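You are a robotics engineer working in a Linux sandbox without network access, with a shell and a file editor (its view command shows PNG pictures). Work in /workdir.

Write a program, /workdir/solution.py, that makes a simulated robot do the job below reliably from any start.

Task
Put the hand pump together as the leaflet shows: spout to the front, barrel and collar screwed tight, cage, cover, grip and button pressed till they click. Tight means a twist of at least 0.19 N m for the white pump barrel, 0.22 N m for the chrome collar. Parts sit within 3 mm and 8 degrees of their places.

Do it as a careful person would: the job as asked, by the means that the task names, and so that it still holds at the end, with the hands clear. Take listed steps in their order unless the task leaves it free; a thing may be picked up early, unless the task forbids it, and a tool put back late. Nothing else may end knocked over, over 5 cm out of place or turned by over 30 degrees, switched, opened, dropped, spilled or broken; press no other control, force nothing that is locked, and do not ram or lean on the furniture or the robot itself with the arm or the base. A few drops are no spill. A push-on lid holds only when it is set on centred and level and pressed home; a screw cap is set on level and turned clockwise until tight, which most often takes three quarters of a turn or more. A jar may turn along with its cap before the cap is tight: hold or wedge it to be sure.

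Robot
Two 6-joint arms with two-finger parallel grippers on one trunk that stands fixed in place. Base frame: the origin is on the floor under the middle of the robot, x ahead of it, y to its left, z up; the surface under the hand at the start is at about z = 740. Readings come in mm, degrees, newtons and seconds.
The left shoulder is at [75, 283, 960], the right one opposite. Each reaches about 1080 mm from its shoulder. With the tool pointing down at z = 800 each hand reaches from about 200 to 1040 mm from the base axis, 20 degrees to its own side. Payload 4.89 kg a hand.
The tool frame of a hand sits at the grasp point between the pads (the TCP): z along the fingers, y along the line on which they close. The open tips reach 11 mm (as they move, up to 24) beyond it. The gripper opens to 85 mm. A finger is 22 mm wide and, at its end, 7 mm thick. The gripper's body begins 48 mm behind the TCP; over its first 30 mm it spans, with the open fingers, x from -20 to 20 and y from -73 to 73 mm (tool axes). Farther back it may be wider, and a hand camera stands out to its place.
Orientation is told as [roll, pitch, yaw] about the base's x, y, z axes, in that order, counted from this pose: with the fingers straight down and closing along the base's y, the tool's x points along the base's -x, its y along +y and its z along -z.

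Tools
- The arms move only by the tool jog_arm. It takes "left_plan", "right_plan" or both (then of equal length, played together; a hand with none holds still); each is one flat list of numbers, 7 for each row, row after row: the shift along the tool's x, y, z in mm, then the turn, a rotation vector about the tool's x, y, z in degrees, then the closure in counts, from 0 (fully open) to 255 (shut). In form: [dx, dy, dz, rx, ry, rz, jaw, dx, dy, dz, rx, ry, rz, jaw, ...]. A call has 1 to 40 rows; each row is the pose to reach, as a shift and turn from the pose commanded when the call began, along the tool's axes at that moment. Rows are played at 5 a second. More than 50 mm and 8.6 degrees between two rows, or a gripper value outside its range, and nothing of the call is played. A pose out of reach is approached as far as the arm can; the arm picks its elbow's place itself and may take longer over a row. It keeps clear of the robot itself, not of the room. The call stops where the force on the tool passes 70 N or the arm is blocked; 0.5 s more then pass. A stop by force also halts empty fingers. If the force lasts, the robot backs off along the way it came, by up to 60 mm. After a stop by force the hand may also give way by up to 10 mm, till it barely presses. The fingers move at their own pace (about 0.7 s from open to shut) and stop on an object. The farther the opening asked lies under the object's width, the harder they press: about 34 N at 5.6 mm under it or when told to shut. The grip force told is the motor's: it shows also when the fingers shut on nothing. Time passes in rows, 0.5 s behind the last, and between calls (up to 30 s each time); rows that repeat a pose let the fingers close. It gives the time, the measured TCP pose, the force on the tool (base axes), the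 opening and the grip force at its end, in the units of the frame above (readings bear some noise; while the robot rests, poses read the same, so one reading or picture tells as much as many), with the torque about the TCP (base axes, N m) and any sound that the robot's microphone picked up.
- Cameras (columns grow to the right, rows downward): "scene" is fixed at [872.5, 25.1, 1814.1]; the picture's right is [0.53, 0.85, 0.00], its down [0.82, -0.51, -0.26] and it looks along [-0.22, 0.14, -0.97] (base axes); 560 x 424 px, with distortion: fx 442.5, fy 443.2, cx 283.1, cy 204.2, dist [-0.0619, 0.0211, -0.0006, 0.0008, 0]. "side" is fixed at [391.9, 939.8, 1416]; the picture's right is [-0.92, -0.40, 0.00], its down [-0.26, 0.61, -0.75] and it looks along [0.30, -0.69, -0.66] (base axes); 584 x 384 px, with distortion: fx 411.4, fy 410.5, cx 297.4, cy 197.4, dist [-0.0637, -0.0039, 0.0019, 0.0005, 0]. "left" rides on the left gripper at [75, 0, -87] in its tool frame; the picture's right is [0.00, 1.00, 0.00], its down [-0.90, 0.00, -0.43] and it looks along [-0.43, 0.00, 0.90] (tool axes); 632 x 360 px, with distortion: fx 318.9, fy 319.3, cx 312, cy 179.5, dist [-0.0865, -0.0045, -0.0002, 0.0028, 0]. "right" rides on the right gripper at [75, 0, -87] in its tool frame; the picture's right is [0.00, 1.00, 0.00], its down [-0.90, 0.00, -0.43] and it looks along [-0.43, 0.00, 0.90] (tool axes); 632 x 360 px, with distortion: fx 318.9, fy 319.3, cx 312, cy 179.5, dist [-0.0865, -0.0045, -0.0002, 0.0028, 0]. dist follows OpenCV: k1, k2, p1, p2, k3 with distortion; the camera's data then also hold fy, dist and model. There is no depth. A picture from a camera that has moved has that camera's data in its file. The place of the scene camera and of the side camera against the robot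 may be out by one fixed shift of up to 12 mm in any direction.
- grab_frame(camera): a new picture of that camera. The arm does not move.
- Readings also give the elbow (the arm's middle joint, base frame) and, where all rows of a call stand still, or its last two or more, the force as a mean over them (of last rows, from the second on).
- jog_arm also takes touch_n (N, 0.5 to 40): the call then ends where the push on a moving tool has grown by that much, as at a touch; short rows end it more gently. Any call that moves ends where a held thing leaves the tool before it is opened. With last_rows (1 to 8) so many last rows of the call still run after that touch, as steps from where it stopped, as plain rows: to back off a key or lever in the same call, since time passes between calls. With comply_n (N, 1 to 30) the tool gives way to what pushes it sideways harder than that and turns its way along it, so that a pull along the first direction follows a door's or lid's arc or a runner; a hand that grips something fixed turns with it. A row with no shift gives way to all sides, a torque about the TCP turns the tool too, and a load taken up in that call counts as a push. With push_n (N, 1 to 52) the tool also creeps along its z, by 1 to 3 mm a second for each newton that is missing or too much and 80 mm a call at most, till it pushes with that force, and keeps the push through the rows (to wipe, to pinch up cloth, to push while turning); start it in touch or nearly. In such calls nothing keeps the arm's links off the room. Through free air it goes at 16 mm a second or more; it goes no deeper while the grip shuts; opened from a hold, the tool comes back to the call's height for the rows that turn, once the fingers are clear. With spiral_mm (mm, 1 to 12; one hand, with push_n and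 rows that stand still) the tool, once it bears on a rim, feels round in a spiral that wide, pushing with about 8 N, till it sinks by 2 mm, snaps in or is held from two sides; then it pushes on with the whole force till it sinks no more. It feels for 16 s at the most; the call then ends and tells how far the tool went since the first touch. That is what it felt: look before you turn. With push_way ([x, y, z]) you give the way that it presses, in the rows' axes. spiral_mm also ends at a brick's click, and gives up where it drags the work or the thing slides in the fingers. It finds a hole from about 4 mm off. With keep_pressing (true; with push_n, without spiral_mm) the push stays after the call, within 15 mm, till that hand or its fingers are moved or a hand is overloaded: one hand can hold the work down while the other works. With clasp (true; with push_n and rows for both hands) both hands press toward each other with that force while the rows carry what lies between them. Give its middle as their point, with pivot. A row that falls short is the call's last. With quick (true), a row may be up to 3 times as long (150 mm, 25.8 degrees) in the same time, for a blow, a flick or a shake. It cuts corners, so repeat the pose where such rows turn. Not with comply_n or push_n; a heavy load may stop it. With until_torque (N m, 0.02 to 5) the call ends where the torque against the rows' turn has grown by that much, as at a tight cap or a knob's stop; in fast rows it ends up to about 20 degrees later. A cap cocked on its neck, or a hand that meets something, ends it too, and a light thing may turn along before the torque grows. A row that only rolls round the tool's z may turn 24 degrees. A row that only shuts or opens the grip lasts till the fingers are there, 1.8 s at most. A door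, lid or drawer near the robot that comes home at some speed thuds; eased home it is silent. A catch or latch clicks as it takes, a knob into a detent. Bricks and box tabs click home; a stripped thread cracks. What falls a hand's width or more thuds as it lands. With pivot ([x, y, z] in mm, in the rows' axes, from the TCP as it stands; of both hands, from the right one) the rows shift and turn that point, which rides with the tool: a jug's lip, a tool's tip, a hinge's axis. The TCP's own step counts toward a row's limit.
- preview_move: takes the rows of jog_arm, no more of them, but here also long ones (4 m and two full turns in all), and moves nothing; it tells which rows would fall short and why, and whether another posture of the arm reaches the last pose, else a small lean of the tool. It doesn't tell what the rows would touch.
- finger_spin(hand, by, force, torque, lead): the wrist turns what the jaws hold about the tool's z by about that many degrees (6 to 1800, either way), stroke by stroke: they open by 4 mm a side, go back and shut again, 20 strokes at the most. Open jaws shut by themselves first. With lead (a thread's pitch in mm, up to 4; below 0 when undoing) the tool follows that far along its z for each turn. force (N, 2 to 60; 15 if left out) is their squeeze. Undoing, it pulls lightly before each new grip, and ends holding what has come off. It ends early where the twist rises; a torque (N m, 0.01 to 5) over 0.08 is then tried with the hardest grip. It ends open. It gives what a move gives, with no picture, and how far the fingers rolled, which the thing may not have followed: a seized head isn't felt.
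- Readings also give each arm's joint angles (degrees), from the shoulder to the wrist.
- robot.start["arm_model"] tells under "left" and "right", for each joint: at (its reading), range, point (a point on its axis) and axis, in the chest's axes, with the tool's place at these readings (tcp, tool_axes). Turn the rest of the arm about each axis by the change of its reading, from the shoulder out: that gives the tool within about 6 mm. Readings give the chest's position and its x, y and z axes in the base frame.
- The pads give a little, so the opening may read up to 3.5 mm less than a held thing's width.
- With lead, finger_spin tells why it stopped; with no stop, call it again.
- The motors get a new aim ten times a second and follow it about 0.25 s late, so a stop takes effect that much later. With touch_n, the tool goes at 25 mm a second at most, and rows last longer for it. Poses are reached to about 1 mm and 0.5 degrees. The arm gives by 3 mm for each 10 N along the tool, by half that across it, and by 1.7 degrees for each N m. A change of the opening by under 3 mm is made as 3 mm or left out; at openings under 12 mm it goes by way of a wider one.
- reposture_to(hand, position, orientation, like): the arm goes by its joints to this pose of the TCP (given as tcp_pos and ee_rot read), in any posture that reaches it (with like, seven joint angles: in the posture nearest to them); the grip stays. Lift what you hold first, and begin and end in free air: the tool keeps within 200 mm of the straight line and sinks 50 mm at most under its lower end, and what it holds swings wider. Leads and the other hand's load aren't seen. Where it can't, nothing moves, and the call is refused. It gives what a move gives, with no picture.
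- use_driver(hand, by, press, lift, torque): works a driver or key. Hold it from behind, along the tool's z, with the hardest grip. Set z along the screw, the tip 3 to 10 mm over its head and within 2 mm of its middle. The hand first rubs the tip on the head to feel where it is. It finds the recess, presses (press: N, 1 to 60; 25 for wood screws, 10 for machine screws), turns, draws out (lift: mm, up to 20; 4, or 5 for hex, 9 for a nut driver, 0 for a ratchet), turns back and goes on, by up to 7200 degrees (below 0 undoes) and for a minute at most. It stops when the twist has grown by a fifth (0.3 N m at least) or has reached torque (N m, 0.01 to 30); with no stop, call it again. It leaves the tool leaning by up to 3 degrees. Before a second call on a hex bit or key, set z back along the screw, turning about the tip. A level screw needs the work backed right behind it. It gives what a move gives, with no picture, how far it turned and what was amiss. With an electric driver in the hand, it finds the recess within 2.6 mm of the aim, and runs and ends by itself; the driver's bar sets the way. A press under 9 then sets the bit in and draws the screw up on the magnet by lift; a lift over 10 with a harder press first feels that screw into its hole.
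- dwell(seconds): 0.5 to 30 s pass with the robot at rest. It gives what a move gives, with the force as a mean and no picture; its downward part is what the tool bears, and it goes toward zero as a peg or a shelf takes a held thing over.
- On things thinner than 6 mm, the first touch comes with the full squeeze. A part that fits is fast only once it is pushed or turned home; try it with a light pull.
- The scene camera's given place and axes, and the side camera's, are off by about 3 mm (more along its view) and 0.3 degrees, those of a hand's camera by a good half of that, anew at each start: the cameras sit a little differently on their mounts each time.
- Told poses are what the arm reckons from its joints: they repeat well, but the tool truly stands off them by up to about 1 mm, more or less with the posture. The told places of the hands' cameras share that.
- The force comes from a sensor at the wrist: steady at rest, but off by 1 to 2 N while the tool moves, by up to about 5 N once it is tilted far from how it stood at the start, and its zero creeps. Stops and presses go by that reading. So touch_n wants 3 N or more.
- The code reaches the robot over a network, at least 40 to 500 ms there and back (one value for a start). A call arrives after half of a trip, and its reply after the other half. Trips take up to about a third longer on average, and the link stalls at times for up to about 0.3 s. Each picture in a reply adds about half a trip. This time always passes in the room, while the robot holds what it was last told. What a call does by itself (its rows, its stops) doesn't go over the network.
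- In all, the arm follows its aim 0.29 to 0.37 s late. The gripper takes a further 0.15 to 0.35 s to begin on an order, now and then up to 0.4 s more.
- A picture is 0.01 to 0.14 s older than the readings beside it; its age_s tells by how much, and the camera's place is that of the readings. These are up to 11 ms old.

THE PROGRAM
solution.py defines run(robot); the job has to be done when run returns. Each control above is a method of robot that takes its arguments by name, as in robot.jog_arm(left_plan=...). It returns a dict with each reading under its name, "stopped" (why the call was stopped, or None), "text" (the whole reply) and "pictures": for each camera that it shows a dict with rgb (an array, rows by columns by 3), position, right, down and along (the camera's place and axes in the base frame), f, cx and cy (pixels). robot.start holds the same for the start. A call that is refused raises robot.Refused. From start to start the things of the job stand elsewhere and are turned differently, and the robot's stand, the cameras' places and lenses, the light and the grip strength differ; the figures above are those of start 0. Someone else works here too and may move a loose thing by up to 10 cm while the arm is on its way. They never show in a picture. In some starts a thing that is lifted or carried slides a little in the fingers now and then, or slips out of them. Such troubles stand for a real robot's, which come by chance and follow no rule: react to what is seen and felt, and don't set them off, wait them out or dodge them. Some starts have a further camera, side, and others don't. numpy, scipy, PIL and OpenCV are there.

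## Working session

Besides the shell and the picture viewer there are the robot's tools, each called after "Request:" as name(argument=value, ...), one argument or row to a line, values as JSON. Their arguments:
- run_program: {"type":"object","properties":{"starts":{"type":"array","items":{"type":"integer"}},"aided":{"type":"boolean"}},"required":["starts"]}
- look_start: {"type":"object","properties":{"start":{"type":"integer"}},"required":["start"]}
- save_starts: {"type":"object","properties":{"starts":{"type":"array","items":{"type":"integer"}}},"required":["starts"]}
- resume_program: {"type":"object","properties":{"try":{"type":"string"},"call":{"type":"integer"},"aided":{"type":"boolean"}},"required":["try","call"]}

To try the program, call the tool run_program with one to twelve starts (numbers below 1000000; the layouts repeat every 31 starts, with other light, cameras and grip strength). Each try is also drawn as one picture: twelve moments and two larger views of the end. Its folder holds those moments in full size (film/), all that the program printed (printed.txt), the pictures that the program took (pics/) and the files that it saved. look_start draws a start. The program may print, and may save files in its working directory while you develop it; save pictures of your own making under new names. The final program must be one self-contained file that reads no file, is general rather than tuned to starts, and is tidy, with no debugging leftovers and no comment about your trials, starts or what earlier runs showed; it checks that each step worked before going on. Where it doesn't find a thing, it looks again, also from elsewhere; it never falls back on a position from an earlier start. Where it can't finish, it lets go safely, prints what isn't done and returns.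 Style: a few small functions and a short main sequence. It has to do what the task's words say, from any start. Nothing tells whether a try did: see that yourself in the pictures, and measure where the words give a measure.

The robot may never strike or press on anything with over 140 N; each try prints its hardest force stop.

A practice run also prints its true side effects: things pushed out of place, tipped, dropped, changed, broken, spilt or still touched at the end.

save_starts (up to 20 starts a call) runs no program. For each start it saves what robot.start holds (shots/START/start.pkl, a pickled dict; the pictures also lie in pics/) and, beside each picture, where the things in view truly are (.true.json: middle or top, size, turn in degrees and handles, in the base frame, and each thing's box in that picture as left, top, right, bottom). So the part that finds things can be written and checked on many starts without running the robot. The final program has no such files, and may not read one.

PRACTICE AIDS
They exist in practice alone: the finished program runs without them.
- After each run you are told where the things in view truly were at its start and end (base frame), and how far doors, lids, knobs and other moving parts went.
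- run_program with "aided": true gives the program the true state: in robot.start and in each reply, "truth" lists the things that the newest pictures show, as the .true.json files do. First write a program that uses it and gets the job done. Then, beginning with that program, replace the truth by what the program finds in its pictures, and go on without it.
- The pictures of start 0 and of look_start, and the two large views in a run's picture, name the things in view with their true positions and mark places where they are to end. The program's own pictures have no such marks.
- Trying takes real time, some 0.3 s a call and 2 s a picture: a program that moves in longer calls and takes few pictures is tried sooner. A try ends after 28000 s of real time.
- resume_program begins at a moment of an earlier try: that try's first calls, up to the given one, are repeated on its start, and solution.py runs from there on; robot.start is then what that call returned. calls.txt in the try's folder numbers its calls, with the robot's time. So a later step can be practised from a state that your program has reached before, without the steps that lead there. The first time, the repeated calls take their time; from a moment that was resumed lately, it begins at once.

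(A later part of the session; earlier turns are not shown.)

```bash
cd /workdir && cat src/e_room.py src/f_arm.py src/g_plan.py
```

```text
# ---------------------------------------------------------------- the room

class Room:
    """What stands where."""

    def __init__(self):
        self.base = self.leaflet = self.table = self.tops = None
        self.fixtures, self.parts, self.fitted = [], {}, []

    def furnish(self, views):
        """Finds the table and what stands on it besides the pump's parts."""
        board, others = find_boards(views)
        table, half = find_table(views)
        self.leaflet = find_leaflet(views)
        self.table = np.all(abs(into(table, level(AREA, TABLE))[..., :2]) < half + 2, -1)
        self.fixtures = [(Shape(box((half[0] + 5, half[0] + 200), (-900, 900), (0, 900))), table), (LEAFLET, self.leaflet)]
        for T, (x, y) in others:
            self.table &= (AREA[..., 1] - T[1, 3]) * np.sign(board[1, 3] - T[1, 3]) > y + 3
            self.fixtures.append((Shape(box((-x, x), (-y, y), (0, 8)), box((20 - x, x - 20), (20 - y, y - 20), (8, 55))), T))
        if self.base is None:
            self.base, board = calibrate([BASE, BOARD], [find_base(views, self.table), board], views, (4, 3, 2, 2))
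        self.fixtures += [(BOARD, board)] + [(shape, board @ pose(at)) for shape, at in NESTS]
        self.tops = 8 * sum(self.distance(level(AREA, TABLE + z), 1, PARTS) < 0 for z in (6, 14))

    def hide(self, view):
        """Leaves the leaflet and the pump out of a view's colours."""
        if self.base is not None:
            pump = [(NUT, self.base), (NECK, self.base)] + [(part.shape, self.parts[part]) for part in self.fitted]
            for shape, T in [(LEAFLET, self.leaflet)] + pump:
                view.seen[view.cover(shape, T, 3)] = UNSEEN
        return view

    def distance(self, P, horizon, without=()):
        """How far points are from the nearest thing, up to a horizon."""
        flat = P.reshape(-1, 3)
        nearest, low, high = np.minimum(flat[:, 2] - TABLE, horizon), flat.min(0), flat.max(0)
        things = self.fixtures + [(BASE, self.base)] * (self.base is not None)
        for shape, T in things + [(part.shape, T) for part, T in self.parts.items() if part not in without]:
            corners = carry(T, shape.corners)
            least, most = corners.min(0) - horizon - 1, corners.max(0) + horizon + 1
            if np.all(least < high) and np.all(most > low):
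                near = np.all((flat > least) & (flat < most), 1)
                nearest[near] = np.minimum(nearest[near], shape.distance(into(T, flat[near])))
        return nearest.reshape(P.shape[:-1])

    def search(self, parts, views, region, count):
        """The poses of those of the parts that the views show in a region, off the places of the others."""
        region = region & self.table
        for other, T in self.parts.items():
            if other not in parts:
                region[region] = other.shape.distance(into(T, level(AREA[region], carry(T, other.shape.middle)[2]))) > 2
        rests = {lift: region & grown(self.tops == lift, 12) for lift in (0, 8, 16)}
        return assign(candidates(parts, views, rests, count)) if region.any() else {}

    def top(self, T):
        """The height over the table of the lowest top round a place."""
        return self.tops[norm(AREA - T[:2, 3]) < 40].min(initial=8)

    def home(self, part):
        """The pose of a part in the finished pump."""
        T = shifted(self.base, part.seat * UP)
        if part in (VALVE, COVER):
            T[:2, 3] = carry(self.parts[SPOUT], [SPOUT_SEAT, 0, 0])[:2]
        return T @ pose([0, 0, 0], about("z", 180.0 * (part is SPOUT)))

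    def entry(self, part):
        """The height of the top of the pump over which a part has to go."""
        home = self.home(part)
        under = [other for other in self.fitted if norm(self.parts[other][:2, 3] - home[:2, 3]) < 10]
        return max([self.parts[other][2, 3] + other.shape.height for other in under] + [home[2, 3] + 8])

    def spots(self, part, arms):
        """Free level places that the arms reach, for setting a part down, best first."""
        taken = np.any([self.distance(level(AREA, TABLE + self.tops + z), 1, [part]) < 0.9 for z in (2, 12, 24)], 0)
        free = np.maximum(*[depth(self.table & ~taken & (self.tops == lift)) for lift in (0, 8)])
        worth = np.minimum(free - 0.6 * part.shape.radius, 45) - 1e3 * (free < 0.6 * part.shape.radius + 8)
        for arm in arms:
            worth -= np.abs(norm(AREA - arm.pan[:2]) - 680) ** 2 / 1200 + 1e3 * (norm(AREA - arm.pan[:2]) > 880)
        worth += np.minimum(self.distance(level(AREA, TABLE + 90), 90, [part]), 90) / 4
        found = peaks(worth, level(AREA, TABLE + self.tops), 8)
        return np.reshape([spot for score, spot in found if score > -500], (-1, 3))


# ---------------------------------------------------------------- the arms

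OPEN = 85.0
HAND = np.array([(0, 0, -88, 44), (0, 0, -135, 45), (0, 0, -185, 48), (75, 0, -87, 32), (45, 0, -112, 32)], float)


@functools.cache
def finger_points(width):
    bodies = fingers(width).bodies
    return np.vstack([b.corners for b in bodies]
                     + [line for k, b in enumerate(bodies) for line, _ in b.outline(None, 5 if k < 2 else 18, ())])


class Arm:
    """An arm: aim is the pose it was told, tool the pose it reads, and load the part it holds with its pose in the tool."""

    def __init__(self, robot, side, room):
        self.robot, self.side, self.room, self.camera = robot, side, room, Camera()
        self.sign = 1 if side == "left" else -1
        self.pan = np.array([60.0, 420.0 * self.sign, robot.start["chest position"][2]])
        self.rest = pose([520, 540 * self.sign, 1060], DOWN)
        self.opening, self.load, self.clicked, self.other = OPEN, None, False, None
        self.read(robot.start)
        self.aim = self.tool

    def read(self, reply):
        rotation = Rotation.from_euler("xyz", reply[self.side + "_ee_rot"], degrees=True).as_matrix()
        self.tool = pose(reply[self.side + "_tcp_pos"], rotation @ DOWN)
        self.width, self.force = reply[self.side + "_grip_width"], np.array(reply[self.side + "_contact_force"])
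        self.stopped, self.text = reply["stopped"] or "", reply["text"]
        self.clicked |= any(word in self.text.partition("heard:")[2].partition("\n")[0] for word in ("snap", "click"))

    def wrist(self, position, axis):
        """The direction from which the last joint counts, and the places of the wrist's three joints."""
        last = position - 242 * axis
        x, y = np.moveaxis((last - self.pan)[..., :2], -1, 0)
        heading = np.arctan2(y, x) + self.sign * np.arcsin(np.minimum(134 / np.hypot(x, y), 1))
        side = np.stack([-np.sin(heading), np.cos(heading), 0 * heading], -1)
        zero = unit(np.cross(side, axis))
        return zero, np.stack([last, last + 99.7 * zero, last + 99.7 * zero + 134 * self.sign * side], -2)

    def spin(self, T):
        """The angle of the last joint."""
        zero = self.wrist(T[..., :3, 3], T[..., :3, 2])[0]
        return np.degrees(np.arctan2(-np.sum(zero * T[..., :3, 1], -1), np.sum(zero * T[..., :3, 0], -1)))

    def reach(self, T):
        """How much reach is left at a pose; below 0 if the arm can't get there."""
        left = 812 - norm(self.wrist(T[..., :3, 3], T[..., :3, 2])[1][..., 2, :] - self.pan)
        return np.where((abs(self.spin(T)) < 169) & (tilt(T) > 123), left, -1)

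    def clearance(self, T, width, without=(), horizon=8):
        """How far the hand, the wrist and the load stay from the room at a stack of poses."""
        points = finger_points(round(width))
        if self.load:
            part, held = self.load
            points, without = np.vstack([points, carry(held, part.shape.skin[0][:120])]), [part]
        balls = np.concatenate([carry(T, HAND[:, :3]), self.wrist(T[..., :3, 3], T[..., :3, 2])[1]], -2)
        body = self.room.distance(balls, 62 + horizon, without) - np.r_[HAND[:, 3], 55, 55, 62]
        return np.minimum(self.room.distance(carry(T, points), horizon, without).min(-1), body.min(-1))

    def leg(self, a, b, fineness=1):
        """Poses a row apart from a to b, with the last joint turning the way that its range allows."""
        def between(t):
            position, axis = (np.outer(1 - t, a[:3, k]) + np.outer(t, b[:3, k]) for k in (3, 2))
            axis, spin = unit(axis), np.radians(np.interp(t, (0, 1), (self.spin(a), self.spin(b))))[:, None]
            zero = self.wrist(position, axis)[0]
            x = np.cos(spin) * zero + np.sin(spin) * np.cross(axis, zero)
            return pose(position, np.stack([x, np.cross(axis, x), axis], -1))

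        rough = Rotation.from_matrix(between(np.linspace(0, 1, 13))[:, :3, :3])
        turned = 12 * np.degrees((rough[1:] * rough[:-1].inv()).magnitude().max())
        rows = int(max(norm(b[:3, 3] - a[:3, 3]) / 46, turned / 7.8)) + 1
        return between(np.linspace(0, 1, rows * fineness + 1)[1:])

    def raised(self, T, height, pull):
        """A pose lifted to a height and drawn in toward the shoulder, as far as asked or as its reach needs."""
        inward = unit((self.pan - T[:3, 3]) * [1, 1, 0])
        options = shifted(T, UP * max(height - T[2, 3], 0) + np.outer(np.arange(pull, 300, 10), inward))
        return options[np.argmax(self.reach(options) > 3)]

    def route(self, goal, width):
        """The shortest way to a pose that keeps off the room: up, across and down."""
        hang = carry(self.load[1], self.load[0].shape.corners)[:, 2].max() if self.load else 0
        heights = TABLE + 115 + max(hang, 24) + np.arange(0, 220, 25)
        near = norm(goal[:2, 3] - self.aim[:2, 3]) < 45
        best, least = None, np.inf
        for height, pull in itertools.product([0] * bool(near) + list(heights), (0, 90)):
            keys = [self.aim, self.raised(self.aim, height, pull), self.raised(goal, height, pull), goal]
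            path = np.concatenate([self.leg(a, b, 3) for a, b in itertools.pairwise(keys)])
            if len(path) < least and self.reach(path[6:]).min() >= 0:
                gaps = self.clearance(path, width, horizon=16)
                cost = len(path) + np.sum(np.maximum(15 - gaps, 0) ** 2) / 6
                if cost < least and gaps.min() > min(gaps[0], 1.5) - 0.5:
                    best, least = keys, cost
        if best is None:
            raise Trouble(f"there is no free way for the {self.side} arm")
        legs = [self.leg(a, b) for a, b in itertools.pairwise(best) if not np.allclose(a, b)]
        return np.concatenate([np.concatenate([leg, leg[-1:]]) for leg in legs] + [goal[None]])

    def play(self, path, **options):
        """Runs through poses until they end or the robot stops."""
        while len(path):
            steps = np.linalg.inv(self.aim) @ path[:40]
            turns = Rotation.from_matrix(steps[:, :3, :3]).as_rotvec(degrees=True)
            count = max(1, np.argmin(np.append((norm(turns) < 170) & (norm(np.diff(turns, axis=0, prepend=0)) < 8.5), False)))
            rows = np.c_[steps[:count, :3, 3], turns[:count], np.full(count, np.clip((85.3 - self.opening) / 0.335, 0, 255))]
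            self.read(self.robot.jog_arm(**{self.side + "_plan": rows.ravel().tolist()}, **options))
            self.follow(path[count - 1])
            if self.load and ("left the tool" in self.stopped or self.width < self.opening + 1.2):
                part, held = self.load
                self.room.parts[part], self.load = pose(level((self.tool @ held)[:2, 3], TABLE)), None
                raise Trouble(f"the {part.name} slipped out of the fingers")
            path = path[:0] if self.stopped else path[count:]

    def follow(self, goal):
        """Keeps track of the pose that the arm was told, which its readings only scatter round."""
        if "row's line" in self.stopped:
            way = unit(goal[:3, 3] - self.aim[:3, 3])
            goal = pose(self.aim[:3, 3] + way * (way @ (self.tool[:3, 3] - self.aim[:3, 3])), goal[:3, :3])
        off = departure(self.tool, goal)
        adrift = norm(off[:3]) > 2 or norm(off[3:]) > 2 or "now the measured" in self.stopped
        self.aim = self.tool if adrift else nudge(goal, off * (0 if self.stopped else 0.25), goal[:3, 3])

    def travel(self, goal, opening=None):
        """Goes to a pose through free air, once the other arm is out of the way."""
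        if goal is not self.rest and norm(self.other.aim[:3, 3] - self.other.rest[:3, 3]) > 10:
            self.other.travel(self.other.rest)
        path = self.route(goal, self.width if opening is None else opening)
        self.opening = self.opening if opening is None else opening
        self.play(path)
        if self.stopped or norm(self.tool[:3, 3] - goal[:3, 3]) > 5:
            raise Trouble(f"the {self.side} arm did not get where it should: {self.stopped}")

    def slide(self, goal, touch=None, step=9.0):
        """Goes straight to a pose; with a touch force it feels its way, and slowly at the end."""
        way = departure(goal, self.aim)
        length = max(norm(way[:3]), 0.1)
        marks = np.r_[0:8:2.5, 10:length:step] if touch else np.r_[0, 0:length:min(30, 7 * length / (norm(way[3:]) + 0.1))]
        path = np.array([nudge(self.aim, way * (1 - mark / length), self.aim[:3, 3]) for mark in marks[marks < length][::-1]])
        self.play(path, **({"touch_n": touch} if touch else {}))

    def grip(self, opening):
        self.opening = opening
        self.play(self.aim[None])

    def look(self):
        picture = self.robot.grab_frame(camera=self.side)["pictures"][self.side]
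        return self.room.hide(View(picture, self.camera, self.tool, self.width))


# ---------------------------------------------------------------- planning

HOVER, LIFT = 50.0, 35.0


def vantage(arm, point, part, views=(), back=70):
    """A tool pose from which the camera sees a point well, and otherwise than the views so far; None if there is none."""
    options = grid(range(0, 360, 15), (0, 12, 24, 36, 46), (back, back + 30, back + 70))
    R = turn(np.outer(options[:, 1], np.cross(unit((point - arm.pan) * [1, 1, 0]), UP))) @ about("z", options[:, 0]) @ DOWN
    T = pose(point - options[:, 2:] * R[:, :, 2], R)
    eyes = carry(T, CAMERA[None, :3, 3])[:, 0]
    cost = abs(arm.spin(T) - arm.spin(arm.aim)) / 120 + abs(arm.spin(T)) / 300 + options[:, 1] / 30 + options[:, 2] / 50
    cost += np.maximum(angle(eyes - point, UP) - 35, 0) / 10
    for view in views:
        cost += np.maximum(32 - angle(eyes - point, view.frame[:3, 3] - point), 0) / 6
    sights = point + np.linspace(0.15, 0.8, 14)[:, None, None] * (eyes - point)
    cost += np.maximum(12 - arm.room.distance(sights, 12, [part]).min(0), 0) / 4
    cost[(arm.reach(T) < 8) | (arm.clearance(T, OPEN, horizon=20) < 18)] = np.inf
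    return T[cost.argmin()] if cost.min() < np.inf else None


def grasp_poses(part, lean, height, aside, deep):
    """Tool poses in a part's frame that take its axis at a height, so far beside the pads' middle and behind their tips."""
    R = about("y", lean) @ DOWN
    point = np.outer(height, UP) + [0, 22.2 * (part is GASKET), 0]
    return pose(point - aside[:, None] * R[:, :, 0] + (deep - tip_reach(part.width))[:, None] * R[:, :, 2], R)


def fitting_grasps(part):
    """The grasps along its axis with which a part goes onto the pump, and their merits."""
    higher, aside = grid((0, 1.2, 2.5, 4, 7), (0,) if part is GASKET else (0, -3.5, 3.5, -7, 7)).T
    higher, aside = (values[part.tips + higher < part.hold[1] - 2] for values in (higher, aside))
    return grasp_poses(part, 0 * aside, part.tips + higher, aside, 0 * aside), 1 - 0.1 * higher - 0.05 * abs(aside)


@functools.cache
def moving_grasps(part):
    """Grasps from all sides that hold a part well enough to move it, and their merits."""
    low, high = part.hold
    heights = np.linspace(low, high, 2 + int((high - low) / 14) + 1)[1:-1]
    options = grid(np.arange(-180, 180, 7.5), heights, (-8, -4, 0, 4, 8), (0.5, 1.5, 2.5, 3.5, 4.5, 6, 8, 10, 13, 17))
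    G = grasp_poses(part, *options.T)
    line = carry(np.linalg.inv(G), np.outer(np.linspace(low, high, 25)[1::2], UP) + [0, 22.2 * (part is GASKET), 0])
    inside = np.minimum(11 - abs(line[..., 0]), tip_reach(part.width) - line[..., 2])
    merit = np.minimum(np.clip(inside / 3.5, 0, 1).mean(1) * (high - low) / min(high - low, 14), 1)
    merit -= abs(options[:, 1] - part.shape.middle[2]) / 200 + abs(options[:, 2]) / 150
    G, merit = G[merit > 0.15], merit[merit > 0.15]
    free = part.shape.distance(carry(G, finger_points(round(part.width + 4))[::2])).min(1) > 0.5
    return G[free], merit[free]


def ease(arm, part, T, opening):
    """How easily the hand gets to a stack of poses and away again: 0 at best."""
    around = np.stack([T, backed(T, 3), backed(T, 20), backed(T, HOVER), shifted(T, LIFT * UP)])
    reach = arm.reach(around).min(0)
    score = np.full(len(T), -np.inf)
    if np.any(reach > 6):
        T, around, reach, within = T[reach > 6], around[:, reach > 6], reach[reach > 6], reach > 6
        gaps = arm.clearance(around, opening, [part], 4)
        score[within] = np.where(gaps.min(0) < 0.1, -np.inf, -0.2 * np.maximum(3 - gaps[1:].min(0), 0))
        score[within] -= (180 - tilt(T)) / 120 + abs(arm.spin(T)) / 900 + np.maximum(25 - reach, 0) / 100
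    return score


def opening_for(part):
    return part.width + 11


def plan(arm, part, grasps, places, worth):
    """The best way to take a part from where it lies to one of the places.

    Gives the grasp for taking it, the same grasp as it counts at the place (a round part may turn), and the place.
    """
    G, merit = grasps
    tips = grid((-11, 11), (-part.width / 2 - 7, part.width / 2 + 7), [tip_reach(part.width)])
    floor = places[0, 2, 3] - foot_drop(part.shape, places[0, :3, :3])
    if part is not SPOUT:
        usable = (tilt(places[0] @ G) > 124) & (carry(places[0] @ G, tips)[..., 2].min(1) > floor + 0.2)
        G, merit = G[usable], merit[usable]
    T, rolls = arm.room.parts[part], pose([0, 0, 0], about("z", np.arange(0, 360, 15.0)))
    turned = (rolls[:, None] @ G).reshape(-1, 4, 4)
    there, tools = turned if part is SPOUT else np.tile(G, (len(rolls), 1, 1)), T @ turned
    merit = np.tile(merit, len(rolls))
    rough = merit - (360 - tilt(tools) - tilt(places[0] @ there)) / 120 + np.random.default_rng(0).uniform(0, 0.25, len(merit))
    rough[(arm.reach(tools) < 8) | (tilt(places[0] @ there) < 124)] = -np.inf
    rough[carry(tools, tips)[..., 2].min(1) < TABLE + arm.room.top(T)] = -np.inf
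    order = np.argsort(-rough)[:np.sum(rough > -np.inf)]
    best = (-np.inf, None)
    for batch in np.split(order[:2400], range(300, min(len(order), 2400), 300)):
        if len(batch) and best[1] is None:
            score = merit[batch] + ease(arm, part, tools[batch], opening_for(part))
            score[part.shape.distance(carry(turned[batch], finger_points(round(opening_for(part))))).min(1) < 2.5] = -np.inf
            for k in np.argsort(-score)[:24]:
                if score[k] > best[0]:
                    total = score[k] + worth + ease(arm, part, places @ there[batch[k]], opening_for(part))
                    if total.max() > best[0]:
                        best = (total.max(), (turned[batch[k]], there[batch[k]], places[total.argmax()]))
    return best


def resting_places(part, spots, upright, shoulder):
    """Stacks of poses for a part at the spots, upright or lying with its top toward a shoulder, and their worth."""
    yaws = np.arange(0, 360, 30.0) if upright else np.arange(-100, 101, 25.0)
    toward = np.degrees(np.arctan2(*(shoulder - spots)[:, 1::-1].T))
    worth = -np.add.outer(0.03 * np.arange(len(spots)), abs(yaws) / 300 * (not upright)).ravel()
    lying = {BARREL: 99.0, PLUNGER: 94.7}.get(part, 90.0)
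    for R in [np.eye(3)] if upright else [about("y", lying), about("z", 180.0) @ about("y", -lying)]:
        turns = about("z", np.add.outer(toward, yaws)) @ R
        middle = spots[:, None] + UP * (foot_drop(part.shape, R) + R[2] @ part.shape.middle)
        yield pose(middle - turns @ part.shape.middle, turns).reshape(-1, 4, 4), worth


def plan_move(arms, part):
    """How to bring a part upright into the left arm's reach, or else a step nearer to that: arm, grasps and place."""
    for upright in (True, False):
        for arm in arms:
            if norm(arm.room.parts[part][:2, 3] - arm.pan[:2]) < 1120:
                spots = arm.room.spots(part, {arms[0], arm})
                options = [plan(arm, part, moving_grasps(part), *places)
                           for places in resting_places(part, spots, upright, arms[0].pan) if len(spots)]
                yield from [(score - 2 * (not upright), arm, way) for score, way in options if way]
```

```bash
cd /workdir && cat src/h_job.py src/z_main.py
```

```text
# ---------------------------------------------------------------- looking round

SURVEY = {"right": [(690, -100, 1080, 25.5), (690, -260, 1080, 25.5), (760, -260, 1060, 0), (760, -100, 1060, 0)],
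          "left": [(690, y, 1080, 25.5) for y in (560, 400, 240, 80)] + [(725, 80, 1127, 0), (725, 240, 1127, 0)]}


def survey(arms, aside=0):
    """Looks over the whole table with both hand cameras and notes where the loose parts lie."""
    room, views = arms[0].room, []
    for arm in arms[::-1]:
        own = []
        for x, y, z, pitch in SURVEY[arm.side]:
            R = about("y", pitch) @ DOWN
            arm.travel(arm.raised(pose([x, y + aside, z] - R @ CAMERA[:3, 3], R), 0, 0), OPEN)
            own.append(arm.look())
        arm.camera.balance(own)
        views += own
    room.furnish(views)
    views = [room.hide(view) for view in views]
    room.parts = {part: room.parts[part] for part in room.fitted}
    for count in (3, 6):
        room.parts.update(room.search([part for part in PARTS if part not in room.parts], views, room.table, count))


def find_axis(arm):
    """Looks at the base from all round, to fix the pump's axis and the camera's place on the hand."""
    room, views = arm.room, []
    for yaw, height in ((0, 120), (-70, 100), (-145, 130), (0, 170), (70, 130), (145, 100)):
        T = pose(room.base[:3, 3] + height * UP, about("z", yaw) @ DOWN)
        if arm.reach(T) > 0 and arm.clearance(T[None], OPEN, horizon=15)[0] > 12:
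            arm.travel(T, OPEN)
            views.append(arm.look())
    room.base, = calibrate([BASE], [room.base], views, (6, 4, 3, 2, 2))
    if edge_support(NECK, room.base, views) < 0.25:
        raise Trouble("the pump's base does not show clearly")


def look_at(arms, part, back):
    """Two views of the place where a part was last seen."""
    point = carry(arms[0].room.parts[part], part.shape.middle)
    for arm in sorted(arms, key=lambda arm: norm(point[:2] - arm.pan[:2]) - 150 * arm.sign):
        views = []
        while len(views) < 2 and (T := vantage(arm, point, part, views, back)) is not None:
            arm.travel(T, OPEN)
            views.append(arm.look())
        if views:
            return point, views
    raise Trouble(f"no camera gets near the {part.name}")


def locate(arms, part):
    """Finds a loose part afresh: near where it was, then farther round, then on the whole table."""
    room = arms[0].room
    for attempt in range(3):
        if part not in room.parts:
            survey(arms, (0, 60, -50)[attempt])
        for back, radius in ((70, 22), (150, 140), (70, 22)):
            if part in room.parts:
                point, views = look_at(arms, part, back)
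                rivals = [other for other in PARTS if other.colour == part.colour and other not in room.fitted]
                found = room.search(rivals, views, norm(AREA - point[:2]) < radius + 0.2 * part.shape.radius, 2 + radius // 50)
                if part in found:
                    room.parts[part] = settle(part, found[part], views)
                    if back == 70:
                        return views
                elif back > 70:
                    break
        room.parts.pop(part, None)
    raise Trouble(f"the {part.name} is nowhere to be seen")


# ---------------------------------------------------------------- handling

def pick(arm, part, grasp, there, views):
    """Takes a part and lifts it; views are those that showed where it lies."""
    room, T = arm.room, arm.room.parts[part]
    arm.travel(backed(T @ grasp, HOVER), opening_for(part))
    if views:
        view = arm.look()
        T = room.parts[part] = settle(part, T, [view] + [other for other in views if other.camera is view.camera])
        if likeness(part, T, [view]) < -0.1:
            raise Trouble(f"the {part.name} is no longer where it was")
    goal = T @ grasp
    arm.slide(backed(goal, 25))
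    arm.slide(shifted(goal, -2 * part.thin * UP), touch=4)
    if norm(arm.tool[:3, 3] - goal[:3, 3]) > 3.5:
        raise Trouble(f"the fingers met something on their way to the {part.name}")
    arm.grip(max(part.width - 8, 0))
    if abs(arm.width - part.width + 2.5 * (part is SEAL)) > 2.5 + (part is SEAL):
        raise Trouble(f"the fingers did not get the {part.name}")
    off = departure(np.linalg.inv(arm.tool) @ T, np.linalg.inv(grasp)) * [part is not GASKET, 0, 1, 0, 1, 1]
    arm.load = part, nudge(np.linalg.inv(there), off, np.linalg.inv(there)[:3, 3])
    arm.slide(shifted(arm.aim, LIFT * UP))


def check_hold(arm):
    """Looks whether the part has slid in the fingers, and notes how it lies in them now."""
    (part, held), view = arm.load, arm.look()
    starts = [shifted(arm.tool @ held, -slid * UP) for slid in (0, 3, 6, 9)]
    fits = [fit(part.shape, T, [view], (1, 0.3, 1.5, 0.5, 3, 1), (5, 4, 3, 2), arm.tool[:3, :3]) for T in starts]
    scores = [edge_support(part.shape, T, [view]) - 0.02 * k for k, T in enumerate(fits)]
    T = fits[np.argmax(scores)]
    if max(scores) > 0.4 and norm(carry(T, part.shape.corners) - carry(starts[0], part.shape.corners)).max() > 2:
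        arm.load = part, np.linalg.inv(arm.tool) @ T


def tool_for(arm, place):
    return place @ np.linalg.inv(arm.load[1])


def release(arm):
    part, held = arm.load
    arm.room.parts[part], arm.load = arm.tool @ held, None
    arm.grip(opening_for(part) - 3)
    arm.slide(backed(arm.aim, HOVER - 10))


def set_down(arm, place):
    arm.travel(tool_for(arm, shifted(place, LIFT * UP)))
    check_hold(arm)
    arm.slide(tool_for(arm, shifted(place, 14 * UP)))
    arm.slide(tool_for(arm, shifted(place, -4 * UP)), touch=4)
    release(arm)


def landing(room, part):
    """The pose at which a part is let go. The gasket, held by its wall, is hooked over the barrel's top."""
    if part is not GASKET:
        return room.home(part)
    T = shifted(room.home(part), (room.entry(part) - room.home(part)[2, 3]) * UP)
    return nudge(T, np.r_[0, 0, 0, 6 * T[:3, 0]], carry(T, [0, 22.2, 0]))


def fetch(arms, part):
    """Gets a part into the left hand, upright; if it lies amiss or too far off, it is moved first."""
    left, room = arms[0], arms[0].room
    for _ in range(6):
        views = [] if part in room.parts and room.parts[part][2, 3] > TABLE + 45 and tilt(room.parts[part]) < 3 else locate(arms, part)
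        if tilt(room.parts[part]) < 1:
            way = plan(left, part, fitting_grasps(part), landing(room, part)[None], 0)[1]
            if way:
                return pick(left, part, *way[:2], views)
        arm, way = choose_move(arms, part)
        pick(arm, part, *way[:2], views)
        set_down(arm, way[2])
    raise Trouble(f"the {part.name} can't be brought upright")


def choose_move(arms, part):
    best = (-np.inf, None, None)
    for option in plan_move(arms, part):
        best = max(best, option, key=lambda o: o[0])
        if best[0] > 0:
            break
    if best[1] is None:
        raise Trouble(f"there is no way to take the {part.name}")
    return best[1:]


# ---------------------------------------------------------------- fitting

def seat(arm, part):
    """Lowers the held part onto the pump as far as it goes, and lets go of it."""
    room = arm.room
    place = landing(room, part)
    over = room.entry(part) - place[2, 3] + 5 * (part is GASKET)
    arm.travel(tool_for(arm, shifted(place, (over + 22) * UP)))
    check_hold(arm)
    arm.slide(tool_for(arm, shifted(place, (over + 5) * UP)))
    arm.clicked = False

    def proud():
        return (arm.tool @ arm.load[1])[2, 3] - room.home(part)[2, 3] - part.proud

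    for attempt in range(3):
        arm.slide(shifted(arm.aim, (tool_for(arm, place)[2, 3] - arm.aim[2, 3] - 3) * UP), touch=5, step=3.5)
        if proud() < 0:
            return
        arm.play(np.array([arm.aim] * 2), push_n=10, spiral_mm=3 + attempt)
    raise Trouble(f"the {part.name} does not go on")


def tighten(arm, part):
    """Screws the held part down until the twist is reached."""
    arm.room.parts[part], arm.load = arm.room.home(part), None
    for _ in range(3):
        arm.read(arm.robot.finger_spin(hand=arm.side, by=1500, force=30, torque=part.twist, lead=2))
        arm.aim, arm.opening = arm.tool, arm.width
        if "rose to the torque" in arm.stopped:
            return arm.slide(backed(arm.aim, HOVER - 10))
    raise Trouble(f"the {part.name} does not get tight")


def push_home(arm, part):
    """Pushes on a part with the finger tips, until it clicks if it should; tells how high it then stands over its place."""
    home = arm.room.home(part)
    top = {GRIP: 15, SPOUT: 28}.get(part, part.shape.height)
    down = pose(home[:3, 3] + (top + tip_reach(part.straddle)) * UP, arm.room.base[:3, :3] @ DOWN)
    start = max(arm.room.entry(part) - home[2, 3] + 3, 10) if part.straddle else 10
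    arm.travel(shifted(down, (start + 12) * UP), part.straddle)
    arm.slide(shifted(down, start * UP))
    arm.slide(shifted(down, -4 * UP), touch=7, step=3.5)
    for force in (22, 36, 50) if part.clicks else ():
        if not arm.clicked:
            arm.play(np.array([arm.aim] * 8), push_n=force)
            arm.slide(shifted(down, 6 * UP))
            arm.slide(shifted(down, -4 * UP), touch=7)
    height = arm.tool[2, 3] - down[2, 3]
    arm.slide(shifted(down, (start + 12) * UP))
    return height


def install(arms, part):
    """Fits one part and checks that it is home."""
    left, room = arms[0], arms[0].room
    fetch(arms, part)
    seat(left, part)
    if part.twist:
        tighten(left, part)
    else:
        release(left)
    room.parts[part] = room.home(part)
    height = push_home(left, part)
    if abs(height) > 2:
        room.parts[part] = shifted(room.home(part), height * UP)
        raise Trouble(f"the {part.name} stands {height:.1f} mm off its seat")
    room.fitted.append(part)


def recover(arm):
    """Gets a hand away from where it is, and sets down what it holds."""
    if arm.load:
        part, held = arm.load
        arm.slide(shifted(arm.aim, HOVER * UP))
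        spots = arm.room.spots(part, [arm])
        places, worth = next(resting_places(part, spots, True, arm.pan))
        load, arm.load = arm.load, None
        worth = worth + ease(arm, part, places @ np.linalg.inv(held), opening_for(part))
        arm.load = load
        set_down(arm, places[worth.argmax()])
    elif arm.clearance(arm.aim[None], arm.width, horizon=16)[0] < 15:
        arm.grip(min(max(arm.opening, arm.width) + 8, OPEN))
        arm.slide(backed(arm.aim, HOVER - 10))


def persist(arms, step, *what):
    """Tries a step again after trouble, a few times."""
    for _ in range(5):
        try:
            return step(*what)
        except Trouble as trouble:
            last = trouble
            print(trouble)
            for arm in arms:
                recover(arm)
    raise last


def run(robot):
    room = Room()
    left, right = arms = [Arm(robot, side, room) for side in ("left", "right")]
    left.other, right.other = right, left
    try:
        persist(arms, survey, arms)
        persist(arms, find_axis, left)
        for part in PARTS:
            persist(arms, install, arms, part)
        print("The pump is put together.")
    except (Trouble, robot.Refused) as trouble:
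        print(f"Stopped: {trouble}. Not done:", ", ".join(part.name for part in PARTS if part not in room.fitted))
    for arm in arms:
        arm.travel(arm.rest)
```

```bash
cd /workdir; for f in dev/lib.py dev/mocklib.py dev/mock.py dev/mkrooms.py dev/data.py dev/par.sh dev/truth.py; do echo "=== $f"; cat $f; done; ls runs; ls runs/019*/ | head -30
```

```text
=== dev/lib.py
import sys,glob,pickle,time; sys.path[:0]=['/workdir/dev']
exec(''.join(open(f).read() for f in sorted(glob.glob('/workdir/src/[a-y]_*.py'))))
from PIL import Image
from viz import sheet
from data import survey as load_survey
np.set_printoptions(precision=2,suppress=True,linewidth=170)
def crop(view,rgb,target,half,px,items,hiding=()):
    uv=view.project(np.array([target],float))[0]; h=half/view.scale(np.array(target,float)); k=px/(2*h)
    M=np.array([[k,0,px/2-k*uv[0]],[0,k,px/2-k*uv[1]]]); im=cv2.warpAffine(rgb,M,(px,px),flags=cv2.INTER_CUBIC)
    for shape,T,col in items:
        P,_=shape.outline(into(T,view.frame[:3,3]),half/22)
        for u,v in view.project(carry(T,P))@M[:,:2].T+M[:,2]:
            if abs(u)<3000 and abs(v)<3000: cv2.circle(im,(int(u*16),int(v*16)),14,col,-1,cv2.LINE_AA,4)
    return im
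def told_tool(c): return pose(c['position'],np.c_[c['right'],c['down'],c['along']])@np.linalg.inv(CAMERA)
def survey_views(s):
    V,T,st=load_survey(s); cams={'left':Camera(),'right':Camera()}
    views=[]
    for c in V:
        v=View(c,cams[c['side']],pose(c['p'],c['R']),c['w']); v.rgb=c['rgb']; v.side=c['side']; views.append(v)
    for side in cams: cams[side].balance([v for v in views if v.side==side])
    return views,T
def yaw_of(T): return np.degrees(np.arctan2(T[1,0],T[0,0]))
def room_views(s):
    views,T=survey_views(s); r=pickle.load(open(f'/workdir/dev/rooms/room{s}.pkl','rb'))
    for v in views: v.camera.mount=r['mounts'][v.side]; v.seen[v.cover(LEAFLET,r['leaf'],4)]=UNSEEN; v.seen[v.cover(BASE,r['base'],2)]=UNSEEN
    allowed=np.all(abs(into(r['table'],level(AREA,TABLE))[...,:2])<r['half']+2,-1)
    for o,h in r['others']: allowed&=AREA[...,1]<o[1,3]-h[1]-3
    ground=lambda xy: TABLE+8*(BOARD.distance(into(r['board'],level(xy,TABLE+4)))<0)
    return views,T,allowed,ground,r
=== dev/mocklib.py
import sys,glob,pickle,time,traceback; sys.path[:0]=['/workdir/dev']
exec(''.join(open(f).read() for f in sorted(glob.glob('/workdir/src/[a-y]_*.py'))))
np.set_printoptions(precision=1,suppress=True,linewidth=170)
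class Mock:
    class Refused(Exception): pass
    def __init__(s,start):
        s.start=start; s.t=0; s.T={}; s.w={'left':85.3,'right':85.3}; s.hold={'left':0,'right':0}
        for k in s.w: s.T[k]=pose(start[k+'_tcp_pos'],Rotation.from_euler('xyz',start[k+'_ee_rot'],degrees=True).as_matrix()@DOWN)
    def reply(s,stopped=None):
        r=dict(stopped=stopped,text='',t=s.t)
        for k in s.w:
            r[k+'_tcp_pos']=s.T[k][:3,3]; r[k+'_ee_rot']=Rotation.from_matrix(s.T[k][:3,:3]@DOWN).as_euler('xyz',degrees=True); r[k+'_grip_width']=max(s.w[k],s.hold[k]); r[k+'_contact_force']=[0,0,0]
        return r
    def jog_arm(s,left_plan=None,right_plan=None,**kw):
        k='left' if left_plan else 'right'; rows=np.reshape(left_plan or right_plan,(-1,7)); d=np.diff(np.vstack([np.zeros(7),rows]),axis=0)
        assert len(rows)<=40 and norm(d[:,:3]).max()<=50 and norm(d[:,3:6]).max()<=8.6,(rows,)
        P=s.T[k]@pose(rows[:,:3],turn(rows[:,3:6])); a=s.arms[k]
        if a.reach(P).min()<-3 or abs(a.spin(P)).max()>174: print('   UNREACH',k,a.reach(P).min(),abs(a.spin(P)).max())
        s.T[k]=P[-1]; s.w[k]=85.3-.335*rows[-1,6]; s.t+=.2*len(rows)+.8
        if s.w[k]>s.hold[k]: s.hold[k]=0
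        return s.reply()
    def finger_spin(s,hand,**kw):
        s.t+=80; s.w[hand]=s.hold[hand]+8; s.hold[hand]=0; return s.reply('rose to the torque')
def load(s):
    d=pickle.load(open(f'/workdir/dev/rooms/full{s}.pkl','rb')); room=Room()
    room.base,room.leaflet,room.table,room.tops=d['base'],d['leaflet'],d['table'],d['tops']
    room.fixtures=[(Shape(*[Tube(*b) if isinstance(b,tuple) else Hull(b) for b in bs]),U) for bs,U in d['fixtures']]
    for p in PARTS:
        t=d['truth'][p.name]; U=d['parts'][p.name]; tl=t['tilt']*(p is not BALL)
        az=np.degrees(np.arctan2(U[1,2],U[0,2]))
        R=about('z',np.degrees(np.arctan2(U[1,0],U[0,0]))) if tl<3 else about('z',az)@about('y',float(tl))
        room.parts[p]=rested(room,p,pose(np.array(t['centre'])-R@p.shape.middle,R))
    return room
def rested(room,p,T):
    low=T[2,3]-foot_drop(p.shape,T[:3,:3]); gap=(low-TABLE+4)%8-4
    if abs(gap)<1.6 or low<TABLE: T=shifted(T,-gap*UP)
    return T
def locate(arms,part):
    room=arms[0].room; look_at(arms,part,70); return []
Arm.look=lambda s:None
def vantage(arm,point,part,views=(),back=70,_v=vantage):
    class V: pass
    vs=[]
    if views: v=V(); v.frame=arm.tool@CAMERA; vs=[v]
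    return _v(arm,point,part,vs,back)
check_hold=lambda arm:None
_pick=pick; LOGS=[]
def pick(arm,part,grasp,there,views):
    T=arm.room.parts[part]; arm.travel(backed(T@grasp,HOVER),opening_for(part)); arm.robot.hold[arm.side]=0
    g=arm.grip
    def grip(o): arm.robot.hold[arm.side]=part.width-4*(part is SEAL); g(o)
    arm.grip=grip
    try: _pick(arm,part,grasp,there,[])
    finally: del arm.grip
    LOGS.append(f"{arm.side[0]}{180-tilt(T@grasp):.0f}/{180-tilt(grasp):.0f}")
_sd=set_down
def set_down(arm,place):
    part=arm.load[0]; _sd(arm,place); arm.room.parts[part]=place
def push_home(arm,part,_p=push_home):
    arm.clicked=True; _p(arm,part); return 0
def setup(s):
    room=load(s); robot=Mock(pickle.load(open(f'/workdir/shots/{s}/start.pkl','rb')))
    left,right=arms=[Arm(robot,k,room) for k in ('left','right')]; left.other,right.other=right,left; robot.arms=dict(left=left,right=right)
    return room,robot,arms
=== dev/mock.py
exec(open('/workdir/dev/mocklib.py').read())
for s in (range(int(sys.argv[1]),31,2) if len(sys.argv)==2 else map(int,sys.argv[2:])):
    t0=time.time(); room,robot,arms=setup(s)
    out=[]
    for p in PARTS:
        LOGS.clear(); T0=room.parts[p]
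        try: install(arms,p)
        except Trouble as e:
            LOGS.append(f'!!{e} in {[f.name for f in traceback.extract_tb(e.__traceback__)][2:-2]} {T0[:3,3]} t{tilt(T0):.0f}'); room.parts[p]=room.home(p); room.fitted.append(p)
            for a in arms: a.load=None; a.aim=a.tool=robot.T[a.side]=a.rest.copy(); robot.hold[a.side]=0
        if len(LOGS)>1 or '!!' in LOGS[0]: out.append(p.name+':'+','.join(x for x in LOGS if x!='l0/0'))
    print(s,f'{robot.t:.0f}s cpu{time.time()-t0:.0f}',*out,flush=True)
=== dev/mkrooms.py
import sys; sys.path[:0]=['/workdir/dev']
from lib import *
for s in (range(int(sys.argv[1]),31,2) if len(sys.argv)==2 else map(int,sys.argv[2:])):
    t0=time.time(); views,T=survey_views(s); room=Room(); room.furnish(views); views=[room.hide(v) for v in views]
    for count in (3,6):
        todo=[p for p in PARTS if p not in room.parts]
        if todo: room.parts.update(room.search(todo,views,room.table,count))
    out=[]
    for p in PARTS:
        t=T[p.name]
        if p not in room.parts: out.append(p.name+' MISSING'); continue
        U=room.parts[p]; e=carry(U,p.shape.middle)-t['centre']; tl=tilt(U)
        if norm(e)>5 or (abs(tl-t['tilt'])>30 and p is not BALL): out.append(f"{p.name} e{norm(e):.0f} t{tl:.0f}/{t['tilt']}")
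    print(s,round(time.time()-t0),*out,sep=' | ',flush=True)
    pickle.dump(dict(base=room.base,leaflet=room.leaflet,table=room.table,tops=room.tops,fixtures=[([b.corners if isinstance(b,Hull) else (b.inner,b.outer,b.low,b.high) for b in sh.bodies],U) for sh,U in room.fixtures],parts={p.name:U for p,U in room.parts.items()},truth=T),open(f'/workdir/dev/rooms/full{s}.pkl','wb'))
=== dev/data.py
import pickle, glob, numpy as np
from scipy.spatial.transform import Rotation as Rot
NAMES={'blue valve ball':'ball','black gasket':'gasket','chrome spout':'spout','green outlet valve':'valve','orange plunger':'plunger','grey guide bush':'bush','red rod seal':'seal','yellow ball cage':'cage','white pump barrel':'barrel','chrome valve cover':'cover','chrome collar':'collar','black ribbed grip':'grip','grey grip button':'button','hand pump leaflet':'leaflet','small draining board':'board'}
def survey(s):
    d=pickle.load(open(glob.glob(f'/workdir/runs/01[789]_start{s}/survey.pkl')[0],'rb'))
    T={}
    for L in [d['start']['truth']]+[v['truth'] for v in d['views']]:
        for t in L: T[NAMES.get(t['name'],t['name'])]=t
    return d['views'],T,d['start']
=== dev/par.sh
#!/bin/bash
export OMP_NUM_THREADS=1 OPENBLAS_NUM_THREADS=1
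python3 "$@" 0 > /tmp/o0 2>&1 & python3 "$@" 1 > /tmp/o1 2>&1; wait; cat /tmp/o0 /tmp/o1 > /tmp/o; grep -v '^#' /tmp/o | sort -n -u | cut -c1-330
=== dev/truth.py
import json,glob
def truth(s):
    T={}
    for f in glob.glob(f'/workdir/shots/{s}/pics/*.true.json'):
        for t in json.load(open(f))['things']: T[t['name']]=t
    return T
003_start0
004_start0
005_start0
006_start0
007_start0
008_start0
009_start0
010_start0
011_start0
012_start0
013_start0
014_start0
015_start0
016_start0
017_start1
017_start10
017_start11
017_start12
017_start2
017_start3
017_start4
017_start5
017_start6
017_start7
017_start8
017_start9
018_start13
018_start14
018_start15
018_start16
018_start17
018_start18
018_start19
018_start20
018_start21
018_start22
018_start23
018_start24
019_start0
019_start25
019_start26
019_start27
019_start28
019_start29
019_start30
runs/019_start0/:
calls.txt
film
film.png
pics
printed.txt
solution.py
survey.pkl

runs/019_start25/:
calls.txt
film
film.png
pics
printed.txt
solution.py
survey.pkl

runs/019_start26/:
calls.txt
film
film.png
pics
printed.txt
solution.py
survey.pkl

runs/019_start27/:
calls.txt
film
```

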